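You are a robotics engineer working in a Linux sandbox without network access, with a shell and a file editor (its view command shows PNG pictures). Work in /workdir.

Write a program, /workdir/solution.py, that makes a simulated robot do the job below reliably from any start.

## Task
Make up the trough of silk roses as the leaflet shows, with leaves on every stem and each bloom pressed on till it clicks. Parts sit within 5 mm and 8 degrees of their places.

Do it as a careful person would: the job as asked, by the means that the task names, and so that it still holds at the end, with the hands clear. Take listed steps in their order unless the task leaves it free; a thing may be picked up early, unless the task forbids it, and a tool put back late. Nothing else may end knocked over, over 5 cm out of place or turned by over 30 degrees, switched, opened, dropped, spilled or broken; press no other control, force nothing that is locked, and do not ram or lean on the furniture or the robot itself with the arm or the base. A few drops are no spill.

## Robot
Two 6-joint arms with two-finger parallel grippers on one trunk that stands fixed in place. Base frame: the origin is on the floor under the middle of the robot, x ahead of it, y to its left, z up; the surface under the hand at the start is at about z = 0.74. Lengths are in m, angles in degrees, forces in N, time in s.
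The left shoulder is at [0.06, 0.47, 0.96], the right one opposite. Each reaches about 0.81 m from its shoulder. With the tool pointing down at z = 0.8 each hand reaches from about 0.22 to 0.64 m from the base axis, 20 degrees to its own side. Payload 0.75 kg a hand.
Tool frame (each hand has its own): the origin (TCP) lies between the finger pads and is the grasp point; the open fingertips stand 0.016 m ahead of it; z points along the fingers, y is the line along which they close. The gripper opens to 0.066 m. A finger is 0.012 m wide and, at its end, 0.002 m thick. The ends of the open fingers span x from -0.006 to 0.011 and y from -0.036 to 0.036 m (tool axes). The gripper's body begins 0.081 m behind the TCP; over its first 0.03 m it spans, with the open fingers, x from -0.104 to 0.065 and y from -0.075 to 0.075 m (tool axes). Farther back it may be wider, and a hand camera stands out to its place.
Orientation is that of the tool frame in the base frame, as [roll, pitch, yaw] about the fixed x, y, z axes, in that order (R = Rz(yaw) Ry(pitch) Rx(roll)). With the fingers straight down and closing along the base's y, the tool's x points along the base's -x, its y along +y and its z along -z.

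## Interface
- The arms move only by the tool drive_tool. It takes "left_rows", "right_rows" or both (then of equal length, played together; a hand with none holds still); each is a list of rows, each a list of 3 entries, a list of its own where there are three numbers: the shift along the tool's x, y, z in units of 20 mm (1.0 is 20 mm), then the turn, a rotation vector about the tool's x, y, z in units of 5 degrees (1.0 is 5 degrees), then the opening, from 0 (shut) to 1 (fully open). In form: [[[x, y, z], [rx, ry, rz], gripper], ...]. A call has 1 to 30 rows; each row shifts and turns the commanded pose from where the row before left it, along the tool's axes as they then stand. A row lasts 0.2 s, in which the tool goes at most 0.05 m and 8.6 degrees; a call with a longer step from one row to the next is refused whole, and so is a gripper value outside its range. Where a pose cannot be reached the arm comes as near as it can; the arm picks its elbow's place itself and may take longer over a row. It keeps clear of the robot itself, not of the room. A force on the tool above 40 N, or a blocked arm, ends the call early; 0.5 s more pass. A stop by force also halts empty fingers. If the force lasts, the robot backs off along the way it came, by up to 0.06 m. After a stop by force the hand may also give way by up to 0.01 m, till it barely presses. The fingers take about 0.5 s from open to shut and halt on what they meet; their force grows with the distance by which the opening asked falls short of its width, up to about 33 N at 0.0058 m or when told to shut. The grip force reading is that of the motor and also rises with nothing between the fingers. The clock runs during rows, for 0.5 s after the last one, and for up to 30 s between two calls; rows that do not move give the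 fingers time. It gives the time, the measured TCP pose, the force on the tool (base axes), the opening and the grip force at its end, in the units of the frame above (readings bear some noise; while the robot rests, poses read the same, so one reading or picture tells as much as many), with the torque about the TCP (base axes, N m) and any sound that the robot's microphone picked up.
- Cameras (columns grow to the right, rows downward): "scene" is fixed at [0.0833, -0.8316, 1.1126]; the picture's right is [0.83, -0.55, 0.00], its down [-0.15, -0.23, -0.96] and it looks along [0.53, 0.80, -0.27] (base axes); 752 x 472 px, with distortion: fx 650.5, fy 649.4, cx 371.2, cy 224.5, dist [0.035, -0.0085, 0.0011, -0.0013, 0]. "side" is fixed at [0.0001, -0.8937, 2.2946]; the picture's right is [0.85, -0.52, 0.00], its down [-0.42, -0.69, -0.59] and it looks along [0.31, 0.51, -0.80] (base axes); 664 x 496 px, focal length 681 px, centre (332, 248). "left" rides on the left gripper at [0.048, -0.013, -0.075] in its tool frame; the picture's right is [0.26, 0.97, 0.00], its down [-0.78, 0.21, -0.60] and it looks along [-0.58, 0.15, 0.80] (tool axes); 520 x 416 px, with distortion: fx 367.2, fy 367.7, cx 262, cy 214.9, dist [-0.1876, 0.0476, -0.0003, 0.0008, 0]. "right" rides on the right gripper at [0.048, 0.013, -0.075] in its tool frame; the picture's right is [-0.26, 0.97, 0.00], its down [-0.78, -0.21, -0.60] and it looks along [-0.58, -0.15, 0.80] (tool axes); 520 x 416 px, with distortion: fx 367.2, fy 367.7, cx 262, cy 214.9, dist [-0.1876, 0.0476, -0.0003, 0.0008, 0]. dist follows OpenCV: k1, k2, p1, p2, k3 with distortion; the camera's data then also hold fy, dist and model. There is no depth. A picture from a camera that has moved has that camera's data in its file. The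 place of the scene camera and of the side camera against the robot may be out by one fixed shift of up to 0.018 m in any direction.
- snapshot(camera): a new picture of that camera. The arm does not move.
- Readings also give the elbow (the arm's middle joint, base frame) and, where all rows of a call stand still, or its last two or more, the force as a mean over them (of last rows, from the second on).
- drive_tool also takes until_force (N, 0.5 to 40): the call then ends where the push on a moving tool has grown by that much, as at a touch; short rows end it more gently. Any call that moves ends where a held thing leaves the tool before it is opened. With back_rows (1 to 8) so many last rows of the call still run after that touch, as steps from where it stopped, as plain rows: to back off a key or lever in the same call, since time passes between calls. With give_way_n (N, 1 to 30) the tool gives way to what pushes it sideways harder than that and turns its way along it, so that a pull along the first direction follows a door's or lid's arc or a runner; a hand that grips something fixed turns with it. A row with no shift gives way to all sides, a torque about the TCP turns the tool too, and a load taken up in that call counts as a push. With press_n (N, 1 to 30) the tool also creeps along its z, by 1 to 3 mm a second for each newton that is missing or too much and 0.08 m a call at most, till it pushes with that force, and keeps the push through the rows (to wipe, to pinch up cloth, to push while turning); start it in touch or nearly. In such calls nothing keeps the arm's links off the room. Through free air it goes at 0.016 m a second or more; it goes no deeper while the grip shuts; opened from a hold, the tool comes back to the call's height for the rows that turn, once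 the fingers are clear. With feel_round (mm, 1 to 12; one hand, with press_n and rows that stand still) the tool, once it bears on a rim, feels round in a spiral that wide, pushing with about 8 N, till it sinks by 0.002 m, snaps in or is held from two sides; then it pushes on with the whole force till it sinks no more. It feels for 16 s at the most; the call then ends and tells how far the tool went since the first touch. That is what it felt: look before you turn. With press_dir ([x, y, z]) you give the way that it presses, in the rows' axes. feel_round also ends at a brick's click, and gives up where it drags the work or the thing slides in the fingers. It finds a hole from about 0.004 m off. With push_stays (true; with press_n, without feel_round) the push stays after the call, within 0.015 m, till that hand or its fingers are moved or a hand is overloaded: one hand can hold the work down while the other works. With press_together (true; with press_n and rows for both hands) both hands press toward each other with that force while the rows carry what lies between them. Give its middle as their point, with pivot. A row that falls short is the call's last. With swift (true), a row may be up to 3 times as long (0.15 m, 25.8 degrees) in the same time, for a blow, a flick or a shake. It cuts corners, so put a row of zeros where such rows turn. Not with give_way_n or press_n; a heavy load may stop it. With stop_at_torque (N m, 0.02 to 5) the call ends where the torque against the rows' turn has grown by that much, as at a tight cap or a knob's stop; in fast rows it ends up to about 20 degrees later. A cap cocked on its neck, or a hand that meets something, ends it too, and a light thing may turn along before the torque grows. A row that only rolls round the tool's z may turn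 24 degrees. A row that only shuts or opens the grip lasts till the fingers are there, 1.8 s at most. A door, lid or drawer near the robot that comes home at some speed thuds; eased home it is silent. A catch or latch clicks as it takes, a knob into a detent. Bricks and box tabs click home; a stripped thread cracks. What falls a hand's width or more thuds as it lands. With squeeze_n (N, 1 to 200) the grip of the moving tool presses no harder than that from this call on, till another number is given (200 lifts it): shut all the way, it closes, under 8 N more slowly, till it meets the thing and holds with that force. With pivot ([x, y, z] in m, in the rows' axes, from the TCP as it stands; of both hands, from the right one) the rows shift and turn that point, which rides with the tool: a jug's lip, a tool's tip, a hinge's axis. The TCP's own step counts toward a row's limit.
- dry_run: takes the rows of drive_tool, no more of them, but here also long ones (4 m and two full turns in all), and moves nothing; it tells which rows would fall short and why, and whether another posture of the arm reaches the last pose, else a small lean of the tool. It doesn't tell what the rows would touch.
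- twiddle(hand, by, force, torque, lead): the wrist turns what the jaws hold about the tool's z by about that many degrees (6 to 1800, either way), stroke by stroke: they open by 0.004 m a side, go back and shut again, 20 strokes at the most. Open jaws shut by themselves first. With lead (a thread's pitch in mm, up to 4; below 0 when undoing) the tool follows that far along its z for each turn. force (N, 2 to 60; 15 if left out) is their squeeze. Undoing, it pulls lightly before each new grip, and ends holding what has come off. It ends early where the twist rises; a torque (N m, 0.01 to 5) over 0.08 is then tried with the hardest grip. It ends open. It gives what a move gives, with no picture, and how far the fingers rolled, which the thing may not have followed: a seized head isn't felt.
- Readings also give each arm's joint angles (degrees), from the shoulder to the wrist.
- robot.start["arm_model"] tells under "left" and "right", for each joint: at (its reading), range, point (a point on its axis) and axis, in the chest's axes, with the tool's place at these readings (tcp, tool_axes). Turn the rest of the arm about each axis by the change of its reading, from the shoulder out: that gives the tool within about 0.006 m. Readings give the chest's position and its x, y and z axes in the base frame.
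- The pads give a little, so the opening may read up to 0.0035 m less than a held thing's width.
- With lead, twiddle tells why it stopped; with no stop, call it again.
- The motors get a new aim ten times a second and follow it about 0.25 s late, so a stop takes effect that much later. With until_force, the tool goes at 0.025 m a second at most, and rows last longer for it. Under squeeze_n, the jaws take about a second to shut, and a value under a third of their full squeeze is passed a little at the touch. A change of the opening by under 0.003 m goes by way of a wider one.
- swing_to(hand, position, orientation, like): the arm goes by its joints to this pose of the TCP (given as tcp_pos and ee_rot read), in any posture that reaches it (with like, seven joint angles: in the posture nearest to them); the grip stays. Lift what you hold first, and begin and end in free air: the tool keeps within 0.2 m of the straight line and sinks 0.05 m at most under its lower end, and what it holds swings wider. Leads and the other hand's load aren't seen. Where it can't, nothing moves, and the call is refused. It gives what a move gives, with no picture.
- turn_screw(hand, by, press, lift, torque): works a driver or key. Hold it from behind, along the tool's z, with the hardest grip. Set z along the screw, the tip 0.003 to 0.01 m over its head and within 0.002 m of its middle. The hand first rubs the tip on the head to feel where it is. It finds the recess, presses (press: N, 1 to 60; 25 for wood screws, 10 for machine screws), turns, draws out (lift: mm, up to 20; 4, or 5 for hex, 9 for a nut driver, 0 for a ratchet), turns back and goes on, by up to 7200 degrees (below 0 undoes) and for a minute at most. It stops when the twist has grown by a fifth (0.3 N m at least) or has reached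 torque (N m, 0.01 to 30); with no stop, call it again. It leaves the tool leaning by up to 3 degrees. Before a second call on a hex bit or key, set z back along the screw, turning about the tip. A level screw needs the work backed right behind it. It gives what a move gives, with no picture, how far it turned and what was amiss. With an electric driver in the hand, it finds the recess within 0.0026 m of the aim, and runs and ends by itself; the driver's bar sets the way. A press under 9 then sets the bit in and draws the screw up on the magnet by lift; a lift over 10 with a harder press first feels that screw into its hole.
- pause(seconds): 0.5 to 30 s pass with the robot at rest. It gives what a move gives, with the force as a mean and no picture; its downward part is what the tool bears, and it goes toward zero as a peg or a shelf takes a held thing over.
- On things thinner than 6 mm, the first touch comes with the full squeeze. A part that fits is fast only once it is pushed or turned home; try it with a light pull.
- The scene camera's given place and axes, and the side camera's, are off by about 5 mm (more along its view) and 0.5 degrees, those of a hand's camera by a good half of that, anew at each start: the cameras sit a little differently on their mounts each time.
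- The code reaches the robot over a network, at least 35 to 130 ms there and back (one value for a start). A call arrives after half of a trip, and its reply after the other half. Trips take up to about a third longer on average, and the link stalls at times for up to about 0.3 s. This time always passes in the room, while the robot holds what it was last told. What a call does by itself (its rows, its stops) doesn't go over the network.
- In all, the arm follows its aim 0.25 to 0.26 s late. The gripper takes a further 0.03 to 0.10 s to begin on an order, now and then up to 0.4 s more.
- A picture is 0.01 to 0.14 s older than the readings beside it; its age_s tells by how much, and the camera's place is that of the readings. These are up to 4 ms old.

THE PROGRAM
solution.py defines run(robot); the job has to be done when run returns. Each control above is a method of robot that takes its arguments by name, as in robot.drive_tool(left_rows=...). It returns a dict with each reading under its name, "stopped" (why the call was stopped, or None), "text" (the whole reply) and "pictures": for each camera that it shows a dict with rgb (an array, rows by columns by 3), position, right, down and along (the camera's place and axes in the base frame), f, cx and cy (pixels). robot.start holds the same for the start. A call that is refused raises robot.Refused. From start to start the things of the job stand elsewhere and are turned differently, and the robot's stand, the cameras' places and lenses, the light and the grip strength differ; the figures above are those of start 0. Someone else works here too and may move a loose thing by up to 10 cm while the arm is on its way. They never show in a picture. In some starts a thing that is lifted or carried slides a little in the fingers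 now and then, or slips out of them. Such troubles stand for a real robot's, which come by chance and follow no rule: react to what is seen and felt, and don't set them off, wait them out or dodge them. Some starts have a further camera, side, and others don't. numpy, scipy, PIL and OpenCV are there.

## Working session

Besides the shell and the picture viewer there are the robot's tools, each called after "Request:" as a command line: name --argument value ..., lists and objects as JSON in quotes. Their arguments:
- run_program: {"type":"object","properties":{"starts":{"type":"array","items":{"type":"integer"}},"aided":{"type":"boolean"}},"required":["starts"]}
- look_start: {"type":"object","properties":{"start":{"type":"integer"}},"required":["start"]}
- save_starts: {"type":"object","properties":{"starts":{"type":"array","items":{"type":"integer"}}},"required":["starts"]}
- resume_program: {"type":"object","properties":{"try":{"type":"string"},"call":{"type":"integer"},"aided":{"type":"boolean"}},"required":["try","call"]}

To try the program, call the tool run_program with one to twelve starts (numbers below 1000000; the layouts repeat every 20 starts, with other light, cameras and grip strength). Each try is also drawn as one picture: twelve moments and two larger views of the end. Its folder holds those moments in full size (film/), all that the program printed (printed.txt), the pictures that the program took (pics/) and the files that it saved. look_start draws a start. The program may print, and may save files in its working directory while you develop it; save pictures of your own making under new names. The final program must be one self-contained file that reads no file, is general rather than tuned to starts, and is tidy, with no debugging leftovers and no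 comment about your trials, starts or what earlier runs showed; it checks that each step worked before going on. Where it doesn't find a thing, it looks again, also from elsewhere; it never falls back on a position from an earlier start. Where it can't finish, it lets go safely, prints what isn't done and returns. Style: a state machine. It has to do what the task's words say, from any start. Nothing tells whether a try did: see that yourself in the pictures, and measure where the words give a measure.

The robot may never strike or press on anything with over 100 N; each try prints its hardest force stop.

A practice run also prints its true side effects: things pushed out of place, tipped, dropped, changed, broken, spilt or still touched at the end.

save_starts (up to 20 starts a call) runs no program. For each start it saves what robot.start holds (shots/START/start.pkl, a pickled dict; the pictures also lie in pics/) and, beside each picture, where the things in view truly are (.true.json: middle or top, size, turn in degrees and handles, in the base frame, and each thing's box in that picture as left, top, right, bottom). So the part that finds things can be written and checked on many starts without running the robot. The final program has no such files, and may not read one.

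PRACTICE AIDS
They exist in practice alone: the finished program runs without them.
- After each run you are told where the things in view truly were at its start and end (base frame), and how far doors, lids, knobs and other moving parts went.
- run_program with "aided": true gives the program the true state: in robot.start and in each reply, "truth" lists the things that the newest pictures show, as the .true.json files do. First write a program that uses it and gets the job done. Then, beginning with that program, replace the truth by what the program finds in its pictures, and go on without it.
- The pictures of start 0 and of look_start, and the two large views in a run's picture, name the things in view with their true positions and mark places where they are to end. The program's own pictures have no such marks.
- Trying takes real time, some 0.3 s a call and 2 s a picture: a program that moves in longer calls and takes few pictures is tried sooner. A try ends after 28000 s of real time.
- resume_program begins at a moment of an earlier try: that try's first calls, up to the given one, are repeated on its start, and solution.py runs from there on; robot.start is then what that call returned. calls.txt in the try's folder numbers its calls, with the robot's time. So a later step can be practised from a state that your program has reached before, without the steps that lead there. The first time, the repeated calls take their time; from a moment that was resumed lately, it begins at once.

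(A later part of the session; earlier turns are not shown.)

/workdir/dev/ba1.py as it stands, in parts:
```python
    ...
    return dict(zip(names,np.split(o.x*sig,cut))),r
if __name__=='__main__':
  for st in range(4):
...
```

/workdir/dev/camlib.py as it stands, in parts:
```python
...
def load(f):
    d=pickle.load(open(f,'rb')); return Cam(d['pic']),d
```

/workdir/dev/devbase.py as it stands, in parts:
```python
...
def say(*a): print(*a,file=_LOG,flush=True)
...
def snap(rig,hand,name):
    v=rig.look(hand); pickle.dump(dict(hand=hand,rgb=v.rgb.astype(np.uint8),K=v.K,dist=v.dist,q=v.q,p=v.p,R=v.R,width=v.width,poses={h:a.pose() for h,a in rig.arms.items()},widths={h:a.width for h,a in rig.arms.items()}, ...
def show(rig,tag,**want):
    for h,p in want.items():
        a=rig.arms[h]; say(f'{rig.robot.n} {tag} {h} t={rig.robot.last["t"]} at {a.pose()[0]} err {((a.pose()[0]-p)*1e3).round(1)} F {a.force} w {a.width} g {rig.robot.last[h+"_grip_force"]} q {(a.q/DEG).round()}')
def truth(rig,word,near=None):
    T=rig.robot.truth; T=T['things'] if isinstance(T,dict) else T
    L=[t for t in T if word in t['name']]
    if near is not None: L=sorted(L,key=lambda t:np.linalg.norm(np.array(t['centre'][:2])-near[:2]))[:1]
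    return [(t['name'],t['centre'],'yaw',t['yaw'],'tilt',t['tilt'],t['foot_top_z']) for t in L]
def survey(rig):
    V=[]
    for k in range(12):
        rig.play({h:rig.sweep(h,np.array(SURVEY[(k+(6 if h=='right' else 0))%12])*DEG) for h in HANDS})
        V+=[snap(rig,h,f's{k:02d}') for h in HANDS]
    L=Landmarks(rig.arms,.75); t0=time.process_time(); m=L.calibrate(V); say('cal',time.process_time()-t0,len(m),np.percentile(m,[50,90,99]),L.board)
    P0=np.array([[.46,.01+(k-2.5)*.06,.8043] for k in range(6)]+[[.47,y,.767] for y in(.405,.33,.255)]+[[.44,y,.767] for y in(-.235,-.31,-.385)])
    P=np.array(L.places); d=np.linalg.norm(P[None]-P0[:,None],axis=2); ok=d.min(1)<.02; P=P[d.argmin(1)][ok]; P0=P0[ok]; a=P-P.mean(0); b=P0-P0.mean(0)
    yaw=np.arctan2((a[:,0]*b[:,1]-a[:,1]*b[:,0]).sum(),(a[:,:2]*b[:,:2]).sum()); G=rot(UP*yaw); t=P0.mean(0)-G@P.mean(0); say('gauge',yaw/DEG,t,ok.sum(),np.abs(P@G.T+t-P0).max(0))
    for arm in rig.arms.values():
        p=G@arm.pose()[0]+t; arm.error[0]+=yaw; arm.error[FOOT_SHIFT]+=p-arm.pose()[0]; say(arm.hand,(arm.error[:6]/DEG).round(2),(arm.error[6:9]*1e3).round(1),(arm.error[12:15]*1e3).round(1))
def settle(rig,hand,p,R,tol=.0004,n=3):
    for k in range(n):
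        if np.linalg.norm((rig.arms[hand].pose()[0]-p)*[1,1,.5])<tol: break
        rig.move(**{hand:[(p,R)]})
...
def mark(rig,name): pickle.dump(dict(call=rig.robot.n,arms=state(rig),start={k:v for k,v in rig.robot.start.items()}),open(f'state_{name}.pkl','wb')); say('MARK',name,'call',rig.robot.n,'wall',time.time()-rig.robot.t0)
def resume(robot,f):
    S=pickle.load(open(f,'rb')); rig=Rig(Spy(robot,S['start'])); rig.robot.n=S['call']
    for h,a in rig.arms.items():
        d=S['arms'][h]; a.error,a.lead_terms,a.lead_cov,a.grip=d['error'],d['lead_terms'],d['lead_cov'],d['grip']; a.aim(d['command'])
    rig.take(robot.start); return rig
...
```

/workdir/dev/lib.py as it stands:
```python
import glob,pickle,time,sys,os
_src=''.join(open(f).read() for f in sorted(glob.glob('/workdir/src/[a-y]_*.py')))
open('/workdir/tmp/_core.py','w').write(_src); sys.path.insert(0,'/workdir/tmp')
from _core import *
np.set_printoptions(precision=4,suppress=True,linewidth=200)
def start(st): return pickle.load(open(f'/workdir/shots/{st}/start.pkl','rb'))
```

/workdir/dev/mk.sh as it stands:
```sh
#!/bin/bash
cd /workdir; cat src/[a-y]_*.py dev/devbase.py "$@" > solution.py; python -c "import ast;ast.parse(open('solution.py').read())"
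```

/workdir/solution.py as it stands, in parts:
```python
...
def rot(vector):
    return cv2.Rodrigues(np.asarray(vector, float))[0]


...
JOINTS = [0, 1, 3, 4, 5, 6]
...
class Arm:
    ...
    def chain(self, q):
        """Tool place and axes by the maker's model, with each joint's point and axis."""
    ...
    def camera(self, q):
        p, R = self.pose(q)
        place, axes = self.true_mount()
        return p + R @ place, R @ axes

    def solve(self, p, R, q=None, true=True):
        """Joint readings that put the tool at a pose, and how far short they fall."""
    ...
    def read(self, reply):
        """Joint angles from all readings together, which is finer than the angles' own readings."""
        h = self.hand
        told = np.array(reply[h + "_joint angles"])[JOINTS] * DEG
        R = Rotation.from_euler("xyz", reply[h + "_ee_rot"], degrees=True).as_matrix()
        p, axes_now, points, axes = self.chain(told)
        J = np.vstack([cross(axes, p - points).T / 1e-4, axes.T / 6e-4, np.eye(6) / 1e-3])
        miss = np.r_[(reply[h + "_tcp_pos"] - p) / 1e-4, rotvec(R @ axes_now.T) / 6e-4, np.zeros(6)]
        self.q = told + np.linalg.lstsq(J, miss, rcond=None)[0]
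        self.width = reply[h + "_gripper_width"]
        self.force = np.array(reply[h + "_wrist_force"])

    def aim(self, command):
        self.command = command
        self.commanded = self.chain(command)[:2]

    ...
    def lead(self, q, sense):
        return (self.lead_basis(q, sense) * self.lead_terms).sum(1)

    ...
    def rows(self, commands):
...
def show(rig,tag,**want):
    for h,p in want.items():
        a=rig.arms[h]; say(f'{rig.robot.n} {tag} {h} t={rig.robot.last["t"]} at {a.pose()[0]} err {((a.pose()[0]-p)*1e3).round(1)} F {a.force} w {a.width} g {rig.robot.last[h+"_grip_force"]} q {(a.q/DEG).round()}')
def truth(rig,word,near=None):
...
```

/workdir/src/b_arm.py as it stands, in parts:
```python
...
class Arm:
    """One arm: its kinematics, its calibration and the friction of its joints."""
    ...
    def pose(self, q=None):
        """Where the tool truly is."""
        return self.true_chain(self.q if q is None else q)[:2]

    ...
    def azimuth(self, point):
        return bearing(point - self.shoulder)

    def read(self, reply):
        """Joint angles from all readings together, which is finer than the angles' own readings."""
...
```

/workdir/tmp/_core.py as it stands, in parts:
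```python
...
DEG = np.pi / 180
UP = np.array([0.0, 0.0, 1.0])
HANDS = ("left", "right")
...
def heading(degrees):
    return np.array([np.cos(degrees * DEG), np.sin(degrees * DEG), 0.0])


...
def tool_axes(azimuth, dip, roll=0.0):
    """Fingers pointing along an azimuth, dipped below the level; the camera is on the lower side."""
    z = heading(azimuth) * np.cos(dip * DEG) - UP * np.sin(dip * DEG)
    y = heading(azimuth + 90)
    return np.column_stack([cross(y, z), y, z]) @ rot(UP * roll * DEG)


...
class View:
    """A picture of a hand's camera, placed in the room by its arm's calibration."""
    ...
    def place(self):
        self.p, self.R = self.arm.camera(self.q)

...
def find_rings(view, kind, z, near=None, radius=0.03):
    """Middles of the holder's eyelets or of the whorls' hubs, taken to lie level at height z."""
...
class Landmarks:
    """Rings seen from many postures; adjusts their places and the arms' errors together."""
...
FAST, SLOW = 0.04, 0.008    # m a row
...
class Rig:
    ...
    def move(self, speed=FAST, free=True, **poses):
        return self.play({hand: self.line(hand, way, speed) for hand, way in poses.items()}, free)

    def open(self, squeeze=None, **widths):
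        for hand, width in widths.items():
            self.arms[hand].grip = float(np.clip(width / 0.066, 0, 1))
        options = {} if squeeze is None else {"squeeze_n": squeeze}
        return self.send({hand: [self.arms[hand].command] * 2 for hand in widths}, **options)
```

```bash
cd /workdir; for s in 0 1; do grep -v '^[0-9]* \(over\|near\)' runs/008_start$s/log.txt | cut -c1-200 | sed 's/ q \[.*//'; done
```

```text
can read True /workdir/runs/008_start0
cal 12.333107403 128 [0.1598 0.3575 0.5201] 0.7471892504029656
gauge -0.16014528817097798 [-0.0003 -0.0015  0.0018] 12 [0.0004 0.0003 0.0002]
left [ 1.03  0.46 -0.14 -4.07 -0.68  5.41] [ 2.8  0.4 -4. ] [-0.9 -3.6  1.8]
right [-0.11  0.21  0.19  0.43 -0.83 -0.41] [ 1.3  0.5 -0.4] [ 0.1 -1.2  1.8]
MARK cal call 39 wall 62.03427290916443
44 at left t=73.5 at [0.4599 0.1499 0.8067] err [-0.1 -0.1  0.7] F [-1.2  1.3 -2.4] w 0.0661 g 0.1
44 at right t=73.5 at [ 0.4597 -0.1401  0.805 ] err [-0.3 -0.1 -1. ] F [ 0.4  1.7 -2. ] w 0.0661 g 0.1
45 at left t=74.9 at [0.4602 0.1497 0.8066] err [ 0.2 -0.3  0.6] F [ 0.6  0.5 -1.6] w 0.0661 g 0.1
45 at right t=74.9 at [ 0.4598 -0.1397  0.8058] err [-0.2  0.3 -0.2] F [ 1.1  1.1 -1.8] w 0.0661 g 0.0
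48 shut left t=77.3 at [0.4601 0.1497 0.8067] err [460.1 149.7 806.7] F [ 0.3 -0.3  0.3] w 0.0395 g 22.5
48 shut right t=77.3 at [ 0.4598 -0.1397  0.806 ] err [ 459.8 -139.7  806. ] F [0.  1.2 0.5] w 0.0398 g 24.1
51 lift left t=80.4 at [0.4589 0.1502 0.8773] err [-1.1  0.2 -2.7] F [-1.1  2.2 -3.3] w 0.0395 g 22.8
51 lift right t=80.4 at [ 0.4593 -0.1393  0.8775] err [-0.7  0.7 -2.5] F [ 7.4  3.9 -0.7] w 0.0398 g 23.3
52 lift2 left t=81.9 at [0.4598 0.1503 0.8786] err [-0.2  0.3 -1.4] F [ 4.2 -3.1 -3. ] w 0.0395 g 22.6
52 lift2 right t=81.9 at [ 0.4594 -0.1393  0.8783] err [-0.6  0.7 -1.7] F [-0.2  0.6 -1.8] w 0.0398 g 23.3
[('green stem holder', [0.457, 0.01, 0.849], 'yaw', -90.0, 'tilt', 0, [0.821, 0.876])]
55 above left t=85.2 at [0.5786 0.1504 0.88  ] err [-1.4  0.4 -0. ] F [-17.3   6.8  -4.8] w 0.0395 g 22.3
55 above right t=85.2 at [ 0.5787 -0.14    0.8798] err [-1.3  0.  -0.2] F [-11.7  -4.8  -3.1] w 0.0398 g 23.4
56 hover left t=87.1 at [0.5794 0.15   0.8688] err [-0.6  0.  -0.2] F [16.3 -6.4  2. ] w 0.0395 g 22.0
56 hover right t=87.1 at [ 0.5793 -0.1404  0.8685] err [-0.7 -0.4 -0.5] F [-13.7  -5.2  -3.5] w 0.0398 g 23.3
57 hover left t=88.5 at [0.5796 0.1505 0.8686] err [-0.4  0.5 -0.4] F [-13.    4.6  -3.6] w 0.0395 g 22.1
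57 hover right t=88.5 at [ 0.5793 -0.1397  0.8673] err [-0.7  0.3 -1.7] F [-0.7 -0.4 -2.1] w 0.0398 g 23.8
[('green stem holder', [0.578, 0.01, 0.839], 'yaw', -90.0, 'tilt', 0, [0.811, 0.867])]
MARK hover call 59 wall 93.40401458740234
60 enter left t=91.2 at [0.5806 0.1504 0.8524] err [ 0.6  0.4 -1.6] F [14.5 -6.3 -0.9] w 0.0395 g 22.8
60 enter right t=91.2 at [ 0.5802 -0.1403  0.8537] err [ 0.2 -0.3 -0.3] F [-16.2  -7.5  -4. ] w 0.0398 g 23.0
[('green stem holder', [0.579, 0.009, 0.824], 'yaw', -90.0, 'tilt', 0, [0.795, 0.853])] [('stoneware trough', [0.58, 0.01, 0.778], 'yaw', -90.0, 'tilt', 0, [0.749, 0.807])]
63 down left t=94.2 at [0.5806 0.1507 0.8264] err [ 0.6  0.7 -0.6] F [-3.4  2.7 -1. ] w 0.0395 g 22.3
63 down right t=94.2 at [ 0.5794 -0.1395  0.8265] err [-0.6  0.5 -0.5] F [-13.4  -6.9  -1.3] w 0.0398 g 23.5
[('green stem holder', [0.579, 0.01, 0.797], 'yaw', -90.0, 'tilt', 0, [0.769, 0.825])] [('stoneware trough', [0.58, 0.01, 0.778], 'yaw', -90.0, 'tilt', 0, [0.749, 0.807])]
66 up left t=99.0 at [0.5794 0.1489 0.8986] err [-0.6 -1.1 -1.4] F [-9.   3.6 -3.2] w 0.0524 g 0.0
66 up right t=99.0 at [ 0.5809 -0.1392  0.901 ] err [0.9 0.8 1. ] F [12.2  5.2  1.9] w 0.0518 g 0.1
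[('green stem holder', [0.579, 0.01, 0.796], 'yaw', -90.0, 'tilt', 0, [0.769, 0.824])] [('stoneware trough', [0.58, 0.01, 0.778], 'yaw', -90.0, 'tilt', 0, [0.749, 0.807])]
MARK holder call 69 wall 114.01820588111877
can read True /workdir/runs/008_start1
cal 12.79598687 127 [0.1906 0.3851 0.4757] 0.7495151978678865
gauge -0.18356738043222148 [ 0.0044 -0.0011 -0.0005] 12 [0.0004 0.0002 0.0003]
left [ 0.75  0.18  0.44 -3.59  0.34 -0.95] [0.7 2.3 4.3] [ 4.5 -4.1  2.4]
right [-0.   -0.19 -0.27  0.07  1.62 -2.99] [-1.1  3.9 -1.6] [ 4.  -0.2 -3.4]
MARK cal call 39 wall 65.56010556221008
44 at left t=72.2 at [0.4599 0.1495 0.8056] err [-0.1 -0.5 -0.4] F [ 8.3 -5.2 -0.1] w 0.066 g 0.1
44 at right t=72.2 at [ 0.4599 -0.1409  0.8057] err [-0.1 -0.9 -0.3] F [-4.2 -3.3 -1.4] w 0.066 g 0.0
45 at left t=73.6 at [0.4605 0.1503 0.8062] err [0.5 0.3 0.2] F [ 0.8 -0.9 -1.6] w 0.066 g 0.1
45 at right t=73.6 at [ 0.4593 -0.1391  0.8067] err [-0.7  0.9  0.7] F [-2.8 -1.7 -2.7] w 0.066 g 0.0
48 shut left t=74.9 at [0.4605 0.1504 0.8063] err [460.5 150.4 806.3] F [ 1.4 -1.7 -0.4] w 0.0395 g 25.4
48 shut right t=74.9 at [ 0.4593 -0.1392  0.8069] err [ 459.3 -139.2  806.9] F [1.9 2.1 0.1] w 0.0398 g 25.4
51 lift left t=77.7 at [0.4593 0.1504 0.8779] err [-0.7  0.4 -2.1] F [-0.3 -1.1 -2.9] w 0.0395 g 25.2
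51 lift right t=77.7 at [ 0.4588 -0.1393  0.8783] err [-1.2  0.7 -1.7] F [7.8 5.8 0. ] w 0.0398 g 25.6
52 lift2 left t=79.0 at [0.46   0.1507 0.8785] err [-0.   0.7 -1.5] F [ 4.  -2.3 -2.1] w 0.0395 g 24.7
52 lift2 right t=79.0 at [ 0.4592 -0.1388  0.8792] err [-0.8  1.2 -0.8] F [ 0.2  1.  -3.5] w 0.0398 g 24.9
[('green stem holder', [0.458, 0.01, 0.849], 'yaw', -90.0, 'tilt', 0, [0.821, 0.876])]
55 above left t=82.2 at [0.5804 0.1517 0.8807] err [0.4 1.7 0.7] F [-15.1   5.4  -3.6] w 0.0395 g 25.0
55 above right t=82.2 at [ 0.5793 -0.1389  0.8813] err [-0.7  1.1  1.3] F [11.7  5.8  1.3] w 0.0398 g 24.6
56 hover left t=84.0 at [0.5799 0.1504 0.8653] err [-0.1  0.4 -3.7] F [-0.4  0.2 -2.6] w 0.0395 g 25.2
56 hover right t=84.0 at [ 0.5787 -0.1399  0.8677] err [-1.3  0.1 -1.3] F [ 2.9  1.6 -1.5] w 0.0398 g 25.4
57 hover left t=85.4 at [0.5803 0.1508 0.8671] err [ 0.3  0.8 -1.9] F [-5.6  2.8 -3.9] w 0.0395 g 25.0
57 hover right t=85.4 at [ 0.5796 -0.1399  0.8692] err [-0.4  0.1  0.2] F [-1.4  0.1 -0.9] w 0.0398 g 25.3
[('green stem holder', [0.578, 0.01, 0.838], 'yaw', -90.0, 'tilt', 0, [0.81, 0.866])]
MARK hover call 59 wall 96.75464129447937
60 enter left t=87.9 at [0.5812 0.1507 0.8554] err [1.2 0.7 1.4] F [-3.   2.1 -3.2] w 0.0395 g 24.9
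60 enter right t=87.9 at [ 0.5808 -0.1396  0.8545] err [0.8 0.4 0.5] F [18.   6.7  1.2] w 0.0398 g 24.8
[('green stem holder', [0.58, 0.01, 0.825], 'yaw', -90.0, 'tilt', 1, [0.796, 0.854])] [('stoneware trough', [0.58, 0.01, 0.778], 'yaw', -90.0, 'tilt', 0, [0.749, 0.807])]
63 down left t=90.9 at [0.5812 0.1509 0.8277] err [1.2 0.9 0.7] F [ 8.1 -2.3 -0.9] w 0.0395 g 24.5
63 down right t=90.9 at [ 0.5804 -0.1399  0.8274] err [0.4 0.1 0.4] F [-9.9 -5.1 -1.3] w 0.0398 g 25.4
[('green stem holder', [0.579, 0.01, 0.798], 'yaw', -90.0, 'tilt', 0, [0.769, 0.827])] [('stoneware trough', [0.58, 0.01, 0.778], 'yaw', -90.0, 'tilt', 0, [0.749, 0.807])]
66 up left t=94.8 at [0.5802 0.1494 0.8998] err [ 0.2 -0.6 -0.2] F [12.2 -4.5  1.2] w 0.0525 g 0.0
66 up right t=94.8 at [ 0.5809 -0.1402  0.8999] err [ 0.9 -0.2 -0.1] F [ 1.5  1.5 -1.7] w 0.0517 g 0.1
[('green stem holder', [0.579, 0.01, 0.796], 'yaw', -90.0, 'tilt', 0, [0.769, 0.824])] [('stoneware trough', [0.58, 0.01, 0.778], 'yaw', -90.0, 'tilt', 0, [0.749, 0.807])]
MARK holder call 69 wall 116.32884097099304
```

```bash
cd /workdir; cat >> dev/lib.py <<'E'
def loadv(f):
    d=pickle.load(open(f,'rb')); v=View.__new__(View); v.rgb=d['rgb'].astype(np.float32); v.K,v.dist,v.q,v.p,v.R,v.width=d['K'],d['dist'],d['q'],d['p'],d['R'],d['width']; v.d=d; v.hand=d['hand']; return v
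def loadrun(run,mark='cal'):
    S=pickle.load(open(f'{run}/state_{mark}.pkl','rb')); arms={h:Arm(S['start'],h) for h in HANDS}
    for h in HANDS: arms[h].error=S['arms'][h]['error']
    V={}
    for f in sorted(glob.glob(f'{run}/v_*.pkl')):
        v=loadv(f); v.arm=arms[v.hand]; v.place(); V[os.path.basename(f)[2:-4]]=v
    return arms,V
def bgr(v,gamma=1): return (255*(v.rgb[:,:,::-1]/255)**gamma).astype(np.uint8).copy()
def sheet(ims,cols,out='/workdir/tmp/a.png',scale=1):
    ims=[cv2.resize(i,None,fx=scale,fy=scale,interpolation=cv2.INTER_CUBIC if scale>1 else cv2.INTER_AREA) if scale!=1 else i for i in ims]
    H=max(i.shape[0] for i in ims);W=max(i.shape[1] for i in ims); M=np.zeros((H*((len(ims)+cols-1)//cols),W*cols,3),np.uint8)
    for k,i in enumerate(ims): M[k//cols*H:k//cols*H+i.shape[0],k%cols*W:k%cols*W+i.shape[1]]=i if i.ndim==3 else i[...,None]
    cv2.imwrite(out,M)
def label(im,t): cv2.putText(im,t,(3,13),0,.45,(0,255,255),1); return im
E
cat > dev/t4.py <<'E'
from lib import *
for st in(0,1):
    arms,V=loadrun(f'runs/008_start{st}')
    for n,z in(('h0',.8043),('h1',.8043),('h2',.8043),('h3',.8765),('h4',.8663),('h7',.8243)):
        for h in HANDS:
            v=V[f'{n}_{h}']; print(st,n,h[0],[(c[:2]*1e3).round(1).tolist() for c in sorted(find_rings(v,'eyelet',z),key=lambda c:c[1])], (v.d['poses'][h][0]*1e3).round(1))
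sheet([label(bgr(V[n]),n) for n in('h2_left','h4_left','h7_left','h2_right','h4_right','h7_right')],3)
E
python dev/t4.py
```

```text
0 h0 l [[463.3, -80.1], [463.1, -19.8], [462.8, 40.2], [462.6, 100.4]] [459.2 149.9 901.2]
0 h0 r [[460.2, -80.0], [460.2, -19.8], [460.1, 40.1], [460.0, 100.0]] [ 458.7 -140.2  901.1]
0 h1 l [[462.5, 160.0]] [460.2 149.7 806.6]
0 h1 r [[460.5, -138.6]] [ 459.8 -139.7  805.8]
0 h2 l [[460.2, 159.7]] [460.1 149.7 806.7]
0 h2 r [[459.4, -138.5]] [ 459.8 -139.7  806. ]
0 h3 l [[459.9, 160.5]] [459.8 150.3 878.6]
0 h3 r [[459.0, -138.0]] [ 459.4 -139.3  878.3]
0 h4 l [[579.9, 160.5]] [579.6 150.5 868.6]
0 h4 r [[578.4, -140.1]] [ 579.3 -139.7  867.3]
0 h7 l [[581.4, -17.8], [581.1, 42.1], [580.8, 101.9]] [579.4 148.9 898.6]
0 h7 r [[579.0, -80.2], [578.9, -20.3], [578.9, 39.4]] [ 580.9 -139.2  901. ]
1 h0 l [[463.7, -79.1], [463.5, -18.9], [463.2, 41.1], [462.9, 101.1]] [459.8 150.  900. ]
1 h0 r [[459.7, -79.4], [459.7, -19.3], [459.8, 40.6], [459.8, 100.4]] [ 458.9 -139.7  900. ]
1 h1 l [[462.9, 161.0]] [460.5 150.3 806.2]
1 h1 r [[459.6, -138.4]] [ 459.3 -139.1  806.7]
1 h2 l [[461.0, 160.9]] [460.5 150.4 806.3]
1 h2 r [[458.4, -138.4]] [ 459.3 -139.2  806.9]
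1 h3 l [[460.5, 161.6]] [460.  150.7 878.5]
1 h3 r [[458.6, -137.3]] [ 459.2 -138.8  879.2]
1 h4 l [[580.4, 163.4]] [580.3 150.8 867.1]
1 h4 r [[578.5, -138.2]] [ 579.6 -139.9  869.2]
1 h7 l [[582.5, -18.0], [582.1, 41.9], [581.6, 101.8]] [580.2 149.4 899.8]
1 h7 r [[579.3, -78.7], [579.2, -18.3], [579.1, 41.9]] [ 580.9 -140.2  899.9]
```

View /workdir/tmp/a.png

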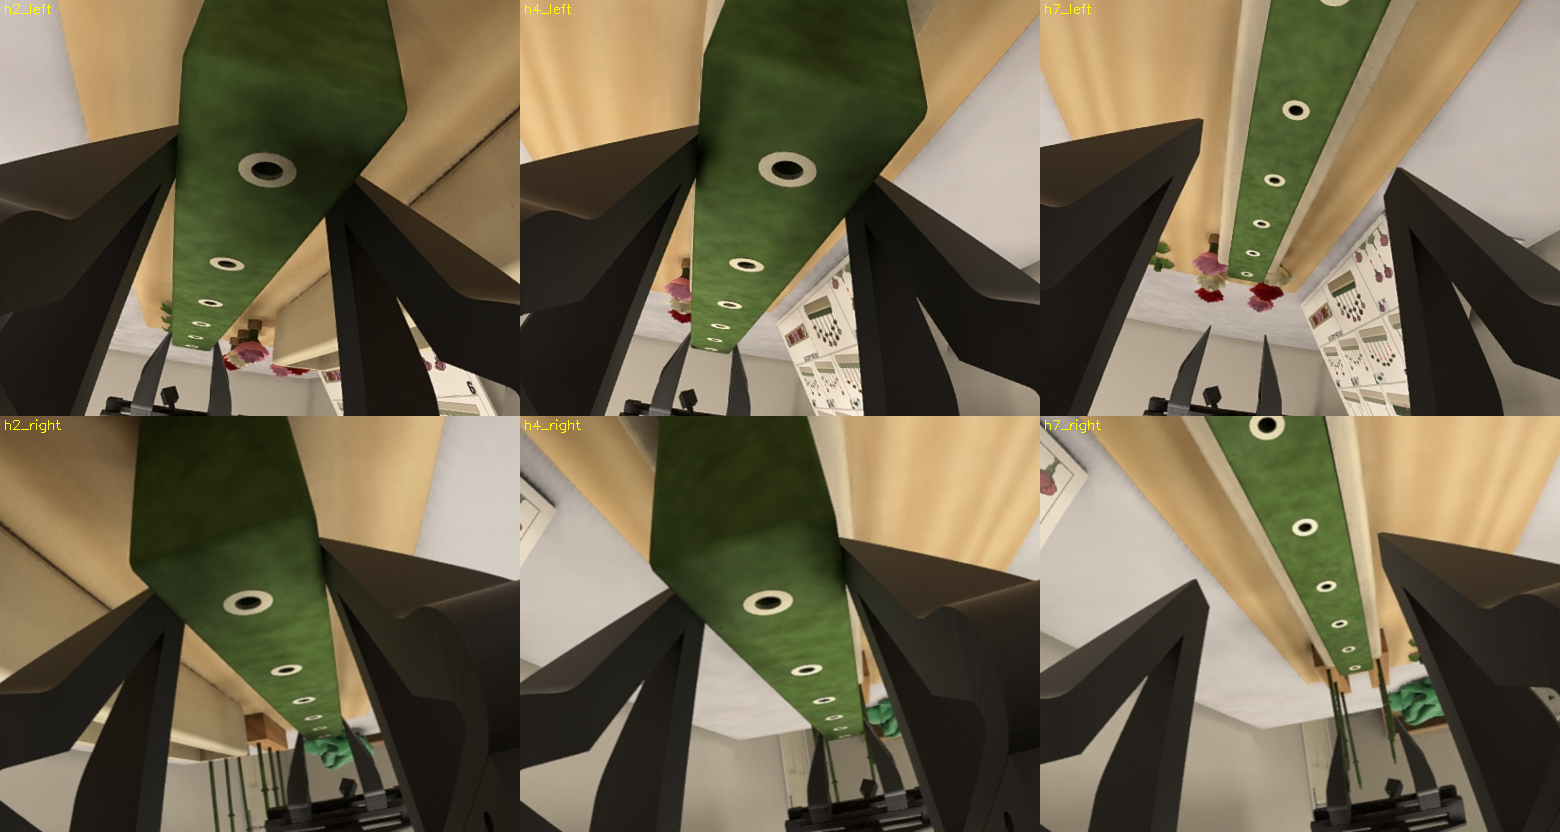

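```bash
cd /workdir; python - <<'E'
s=open('dev/devbase.py').read()
s=s.replace("arm.error[0]+=yaw;","arm.error[0]+=yaw*arm.axes[0][2];")
s=s.replace("""    L=Landmarks(rig.arms,.75); t0""","""    recal(rig,V)
def recal(rig,V):
    L=Landmarks(rig.arms,.75); t0""")
s+='''
def looking(arm,target,dist,elev,beta=25,az=None):
    """tool pose whose camera sees target from dist at elevation elev, beta degrees off the tool z"""
    az=arm.azimuth(target) if az is None else az; R=tool_axes(az,elev+beta); c=target-dist*(heading(az)*np.cos(elev*DEG)-UP*np.sin(elev*DEG))
    return c-R@(arm.mount[0]*[1,0,1]),R
def which(robot):
    return int(os.getcwd().split('start')[-1].split('_')[0])
'''
open('dev/devbase.py','w').write(s)
E
cat > dev/refix.py <<'E'
from lib import *
os.chdir('/workdir/tmp'); exec(open('/workdir/dev/devbase.py').read()); say=print; os.chdir('/workdir')
for run in sys.argv[1:]:
    arms,V=loadrun(run)
    class rig: pass
    rig.arms=arms; recal(rig,[V[f's{k:02d}_{h}'] for k in range(12) for h in HANDS])
    for f in glob.glob(run+'/state_*.pkl'):
        S=pickle.load(open(f,'rb'))
        for h in HANDS: S['arms'][h]['error']=arms[h].error
        pickle.dump(S,open(f,'wb'))
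E
python dev/refix.py runs/008_start0 runs/008_start1; python dev/t4.py | grep 'h0\|h7'
cat > dev/e7.py <<'E'
def main(robot):
    rig=resume(robot,f'/workdir/runs/008_start{which(robot)}/state_holder.pkl'); A=rig.arms; L,Rt=A['left'],A['right']
    up={h:(A[h].pose()[0]*[0,1,0]+[.45,0,1.0],A[h].pose()[1]) for h in HANDS}; rig.move(**{h:[up[h]] for h in HANDS}); rig.open(left=.066,right=.066)
    P=np.array([.33,.03,.90]); eye=looking(Rt,P+[-.03,.06,0],.30,75,32)
    rig.move(left=[(np.array([.33,.2,1.0]),tool_axes(-60,50)),(P,tool_axes(-58,5))],right=[(np.array([.3,-.25,1.1]),eye[1])]); rig.move(right=[eye])
    for w,rolls in((.066,(0,40,90,130,180)),(.006,(180,130,90,40,0))):
        rig.open(left=w)
        for r in rolls:
            rig.move(left=[(P,tool_axes(-58,5,r-90))]); snap(rig,'right',f'g{int(w*1000):02d}r{r:03d}')
    hole=np.array([.5795,.16,.8243]); ob=looking(Rt,hole+[0,0,.02],.25,22)
    rig.move(right=[(np.array([.3,-.25,1.1]),eye[1]),(np.array([.4,-.15,1.0]),ob[1])]); rig.open(left=.03)
    S=np.array([.55,.271,.825]); az=L.azimuth(S); R=tool_axes(az,40)
    rig.move(left=[(np.array([.36,.25,1.0]),R),(S-heading(az)*.07+[0,0,.03],R)]); snap(rig,'left','a0'); rig.open(left=.066); snap(rig,'left','a1'); rig.open(left=.03)
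    rig.move(left=[(S-heading(az)*.03,R)]); rig.move(SLOW,left=[(S,R)]); settle(rig,'left',S,R); show(rig,'at',left=S); snap(rig,'left','a2')
    rig.open(squeeze=200,left=0); show(rig,'shut',left=S); snap(rig,'left','a3'); say(truth(rig,'stem',S)); foot=L.pose()[1].T@(np.array([.55,.271,.753])-L.pose()[0])
    rig.move(.01,False,left=[(S+[0,0,.045],R)]); show(rig,'lift',left=S+[0,0,.045]); snap(rig,'left','a4'); say(truth(rig,'stem',S))
    R2=tool_axes(L.azimuth(hole),40); H=hole-R2@foot
    rig.move(left=[(S+[0,0,.1],R),(H+[0,0,.03],R2)],right=[ob]); snap(rig,'right','b0'); snap(rig,'left','b0'); say(truth(rig,'stem',hole)); mark(rig,'stem')
    fw,sd=heading(L.azimuth(hole)),heading(L.azimuth(hole)+90)
    for k,(a,b) in enumerate([(0,0),(1.5,0),(-1.5,0),(0,1.5),(0,-1.5),(2.5,0),(-2.5,0),(0,2.5),(0,-2.5),(3.5,0),(0,3.5),(0,0)]):
        T=H+(fw*a+sd*b)*.001; rig.move(SLOW,left=[(T+[0,0,.004],R2)]); settle(rig,'left',T+[0,0,.004],R2); p,Rn=L.pose(); d0=p+Rn@foot-hole; snap(rig,'right',f'c{k:02d}')
        rig.move(.003,False,left=[(T-[0,0,.012],R2)]); p,Rn=L.pose(); d=p+Rn@foot-hole; snap(rig,'right',f'd{k:02d}')
        say(rig.robot.n,(a,b),'before',(np.array([d0@fw,d0@sd,d0[2]])*1e3).round(1),'after',(np.array([d@fw,d@sd,d[2]])*1e3).round(1),L.force,truth(rig,'stem',hole))
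        if k<11: rig.move(SLOW,False,left=[(p*[1,1,0]+[0,0,H[2]+.012],R2)])
    for dz in(.025,.035,.045,.052):
        rig.move(.004,False,left=[(H-[0,0,dz],R2)]); show(rig,'deep',left=H-[0,0,dz]); snap(rig,'right',f'e{int(dz*1000)}'); say(truth(rig,'stem',hole))
    rig.open(left=.025); rig.move(.015,left=[(L.pose()[0]-fw*.05+[0,0,.02],R2)]); snap(rig,'right','f'); snap(rig,'left','f'); say(truth(rig,'stem',hole),truth(rig,'holder'),truth(rig,'trough')); rig.robot.pause(seconds=.5); mark(rig,'stem1')
E
dev/mk.sh dev/e7.py; tail -3 runs/008_start0/calls.txt | cut -c1-200
```

```text
cal 11.831020933 128 [0.1598 0.3575 0.5201] 0.7471892504029632
gauge -0.16014528817050744 [-0.0003 -0.0015  0.0018] 12 [0.0004 0.0003 0.0002]
left [ 1.35  0.46 -0.14 -4.07 -0.68  5.41] [ 2.8  0.4 -4. ] [-0.7 -2.   1.8]
right [-0.11  0.21  0.19  0.43 -0.83 -0.41] [ 1.3  0.5 -0.4] [ 0.1 -1.2  1.8]
cal 11.795756542000001 127 [0.1906 0.3851 0.4757] 0.7495151978678865
gauge -0.18356738043222148 [ 0.0044 -0.0011 -0.0005] 12 [0.0004 0.0002 0.0003]
left [ 1.12  0.18  0.44 -3.59  0.34 -0.95] [0.7 2.3 4.3] [ 4.7 -2.3  2.4]
right [-0.   -0.19 -0.27  0.07  1.62 -2.99] [-1.1  3.9 -1.6] [ 4.  -0.2 -3.4]
0 h0 l [[460.5, -80.7], [460.6, -20.5], [460.6, 39.6], [460.8, 99.7]] [459.2 149.9 901.2]
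0 h0 r [[460.2, -80.0], [460.2, -19.8], [460.1, 40.1], [460.0, 100.0]] [ 458.7 -140.2  901.1]
0 h7 l [[578.9, -19.1], [578.9, 40.8], [579.0, 100.6]] [579.4 148.9 898.6]
0 h7 r [[579.0, -80.2], [578.9, -20.3], [578.9, 39.4]] [ 580.9 -139.2  901. ]
1 h0 l [[460.4, -79.8], [460.6, -19.7], [460.7, 40.4], [460.8, 100.4]] [459.8 150.  900. ]
1 h0 r [[459.7, -79.4], [459.7, -19.3], [459.8, 40.6], [459.8, 100.4]] [ 458.9 -139.7  900. ]
1 h7 l [[579.6, -19.5], [579.6, 40.4], [579.5, 100.3]] [580.2 149.4 899.8]
1 h7 r [[579.3, -78.7], [579.2, -18.3], [579.1, 41.9]] [ 580.9 -140.2  899.9]
67 99.1 s snapshot
68 99.3 s snapshot
69 100.4 s pause
```

Request:
resume_program --try "008_start0" --call 69 --aided true

```text
start 0: the program ran to its end; ended at 105 s after 2 calls; force stops 0; side effects: none; picture: runs/009_start0/film.png
truly, at the start (base frame, m): stoneware trough middle [0.58, 0.01, 0.778], turned -90.0 degrees; green stem holder middle [0.46, 0.01, 0.776], turned -90.0 degrees; short stem middle [0.55, 0.343, 0.822], turned -90.0 degrees; leaf whorl middle [0.47, 0.405, 0.758], turned -90.0 degrees; medium stem middle [0.552, 0.416, 0.838], turned -90.0 degrees; leaf whorl middle [0.47, 0.33, 0.758], turned -73.0 degrees; long stem middle [0.618, 0.415, 0.853], turned -90.0 degrees; leaf whorl middle [0.47, 0.255, 0.758], turned -56.0 degrees; long stem middle [0.621, 0.271, 0.852], turned -90.0 degrees; leaf whorl middle [0.44, -0.235, 0.758], turned -39.0 degrees; medium stem middle [0.622, 0.344, 0.838], turned -90.0 degrees; leaf whorl middle [0.44, -0.31, 0.758], turned -22.0 degrees; short stem middle [0.55, 0.271, 0.822], turned -90.0 degrees; leaf whorl middle [0.44, -0.385, 0.758], turned -5.0 degrees; cream rose bloom middle [0.621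, -0.235, 0.782], turned -90.0 degrees; red rose bloom middle [0.536, -0.388, 0.782], turned -40.0 degrees
truly, at the end (base frame, m): stoneware trough middle [0.58, 0.01, 0.778], turned -90.0 degrees; green stem holder middle [0.579, 0.01, 0.796], turned -90.0 degrees; short stem middle [0.55, 0.343, 0.822], turned -90.0 degrees; leaf whorl middle [0.47, 0.405, 0.758], turned -90.0 degrees; medium stem middle [0.552, 0.416, 0.838], turned -90.0 degrees; leaf whorl middle [0.47, 0.33, 0.758], turned -73.0 degrees; long stem middle [0.618, 0.415, 0.853], turned -90.0 degrees; leaf whorl middle [0.47, 0.255, 0.758], turned -56.0 degrees; long stem middle [0.62, 0.271, 0.852], turned -90.0 degrees; leaf whorl middle [0.44, -0.235, 0.758], turned -39.0 degrees; medium stem middle [0.622, 0.344, 0.838], turned -90.0 degrees; leaf whorl middle [0.44, -0.31, 0.758], turned -22.0 degrees; short stem middle [0.55, 0.271, 0.822], turned -90.0 degrees; leaf whorl middle [0.44, -0.385, 0.758], turned -5.0 degrees; cream rose bloom middle [0.621, -0.235, 0.782], turned -90.0 degrees; red rose bloom middle [0.536, -0.388, 0.782], turned -40.0 degrees
EXC d} arm can't reach {np.round(p, 3)}")
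<run_path>.Trouble: the left arm can't reach [0.33 0.03 0.9 ]
```

```bash
cd /workdir; ls runs; cut -c1-250 runs/009*/log.txt
```

```text
002_start0
004_start0
004_start1
004_start2
004_start3
005_start0
005_start1
006_start0
006_start1
008_start0
008_start1
009_start0
Traceback (most recent call last):
  File "solution.py", line 624, in run
    try: main(robot)
         ~~~~^^^^^^^
  File "solution.py", line 637, in main
    rig.move(left=[(np.array([.33,.2,1.0]),tool_axes(-60,50)),(P,tool_axes(-58,5))],right=[(np.array([.3,-.25,1.1]),eye[1])]); rig.move(right=[eye])
    ~~~~~~~~^^^^^^^^^^^^^^^^^^^^^^^^^^^^^^^^^^^^^^^^^^^^^^^^^^^^^^^^^^^^^^^^^^^^^^^^^^^^^^^^^^^^^^^^^^^^^^^^^^^^^^^^^^^^^^^^^
  File "solution.py", line 561, in move
    return self.play({hand: self.line(hand, way, speed) for hand, way in poses.items()}, free)
                            ~~~~~~~~~^^^^^^^^^^^^^^^^^^
  File "solution.py", line 512, in line
    raise Trouble(f"the {hand} arm can't reach {np.round(p, 3)}")
<run_path>.Trouble: the left arm can't reach [0.33 0.03 0.9 ]
```

```bash
cd /workdir; cat > dev/fake.py <<'E'
"""Kinematic stand-in for the robot: checks reach and row limits of a dev script."""
from lib import *
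import runpy
class Fake:
    class Refused(Exception): pass
    def __init__(s,st,qs=None):
        s.start=start(st); s.A={h:Arm(s.start,h) for h in HANDS}; s.t=0; s.trace=[]
        if qs:
            for h,a in s.A.items(): a.aim(qs[h]); a.q=qs[h]-a.lead(qs[h],np.zeros(6))
            s.start=s.reply()
    def reply(s):
        r=dict(t=round(s.t,1),stopped=None,text='',truth=[],sound=None)
        for h,a in s.A.items():
            p,R=a.chain(a.q)[:2]; q=np.zeros(7); q[JOINTS]=a.q/DEG
            r.update({h+'_tcp_pos':p,h+'_ee_rot':Rotation.from_matrix(R).as_euler('xyz',degrees=True),h+'_joint angles':q,h+'_gripper_width':a.grip*.066,h+'_wrist_force':[0,0,0],h+'_grip_force':0})
        return r
    def go(s,a,p,R):
        c,e=a.solve(p,R,a.command,true=False); assert e<.003,('reach',a.hand,p)
        if np.abs(c-a.command).max()>25*DEG: print('joint jump',a.hand,(a.command/DEG).round(),(c/DEG).round())
        a.command=c; a.commanded=p,R
        for _ in range(2): a.q=np.clip(a.q,c-a.lead(a.q,np.ones(6)),c-a.lead(a.q,-np.ones(6)))
    def drive_tool(s,left_rows=None,right_rows=None,**kw):
        n=len(left_rows or right_rows); assert n<=30
        for k in range(n):
            for h,rows in(('left',left_rows),('right',right_rows)):
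                if not rows: continue
                a=s.A[h]; d,w,g=rows[k]; assert np.linalg.norm(d)<=2.5 and np.linalg.norm(w)<=1.72; p,R=a.commanded; s.go(a,p+R@d*.02,R@rot(np.array(w)*5*DEG)); a.grip=g
            s.trace.append({h:(a.q,a.grip) for h,a in s.A.items()})
        s.t+=.2*n+.6; return s.reply()
    def swing_to(s,hand,position,orientation,like=None): s.go(s.A[hand],np.array(position),Rotation.from_euler('xyz',orientation,degrees=True).as_matrix()); return s.reply()
    def pause(s,seconds): return s.reply()
    def snapshot(s,camera):
        a=s.A[camera]; p,R=a.camera(a.q); return dict(pictures={camera:dict(start(0)['pictures'][camera],position=p,right=R[:,0],down=R[:,1],along=R[:,2])},text='',stopped=None)
if __name__=='__main__':
    st=int(sys.argv[1]); qs={h:d['command'] for h,d in pickle.load(open(sys.argv[2],'rb'))['arms'].items()} if len(sys.argv)>2 else None
    os.makedirs(f'/workdir/tmp/fake_start{st}',exist_ok=True); os.chdir(f'/workdir/tmp/fake_start{st}'); f=Fake(st,qs); runpy.run_path('/workdir/solution.py')['run'](f)
    print('t',f.t,'min wrist',{h:round(min(t[h][0][4] for t in f.trace)/DEG) for h in HANDS},'min elbow',{h:round(min(t[h][0][2] for t in f.trace)/DEG) for h in HANDS})
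    if 'Traceback' in open('log.txt').read(): print(open('log.txt').read()[-900:])
E
python - <<'E'
s=open('/workdir/dev/e7.py').read()
a=s.index("    P=np.array([.33,.03,.90])"); b=s.index("    hole=np.array")
s=s[:a]+'''    P=np.array([.46,.17,1.0]); eye=looking(Rt,P+[-.02,.02,.07],.29,8,36)
    rig.move(left=[(P,tool_axes(-37,70))],right=[eye])
    for w,rolls in((.066,(-120,-80,-40,0,45,90,135)),(.006,(135,90,45,0,-45))):
        rig.open(left=w)
        for r in rolls:
            rig.move(left=[(P,tool_axes(-37,70,r))]); snap(rig,'right',f'g{int(w*1000):02d}r{r+180:03d}')
'''+s[b:]
s=s.replace("rig.move(right=[(np.array([.3,-.25,1.1]),eye[1]),(np.array([.4,-.15,1.0]),ob[1])])","rig.move(right=[(np.array([.44,-.06,1.0]),ob[1])])").replace("(np.array([.36,.25,1.0]),R)","(np.array([.47,.29,1.0]),R)")
open('/workdir/dev/e7.py','w').write(s)
E
dev/mk.sh dev/e7.py; python dev/fake.py 0 runs/008_start0/state_holder.pkl
```

```text
joint jump left [ 22.  -2. 127.  -8.   6.   7.] [ 21.   3. 129.  19.  -2. -20.]
EXC  T=T['things'] if isinstance(T,dict) else T
                         ~^^^^^^^^^^
KeyError: 'things'

t 63.8 min wrist {'left': -17, 'right': 31} min elbow {'left': 48, 'right': 48}
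left t=62.8 at [0.5504 0.2709 0.8256] err [ 0.4 -0.1  0.6] F [0 0 0] w 0.03 g 0 q [ 20.  29. 115.   3. -13.  -5.]
   call 112 drive_tool t 63.8 | None | ['']
112 shut left t=63.8 at [0.5504 0.2709 0.8256] err [ 0.4 -0.1  0.6] F [0 0 0] w 0.0 g 0 q [ 20.  29. 115.   3. -13.  -5.]
Traceback (most recent call last):
  File "/workdir/solution.py", line 624, in run
    try: main(robot)
         ~~~~^^^^^^^
  File "/workdir/solution.py", line 647, in main
    rig.open(squeeze=200,left=0); show(rig,'shut',left=S); snap(rig,'left','a3'); say(truth(rig,'stem',S)); foot=L.pose()[1].T@(np.array([.55,.271,.753])-L.pose()[0])
                                                                                      ~~~~~^^^^^^^^^^^^^^
  File "/workdir/solution.py", line 595, in truth
    T=rig.robot.truth; T=T['things'] if isinstance(T,dict) else T
                         ~^^^^^^^^^^
KeyError: 'things'
```

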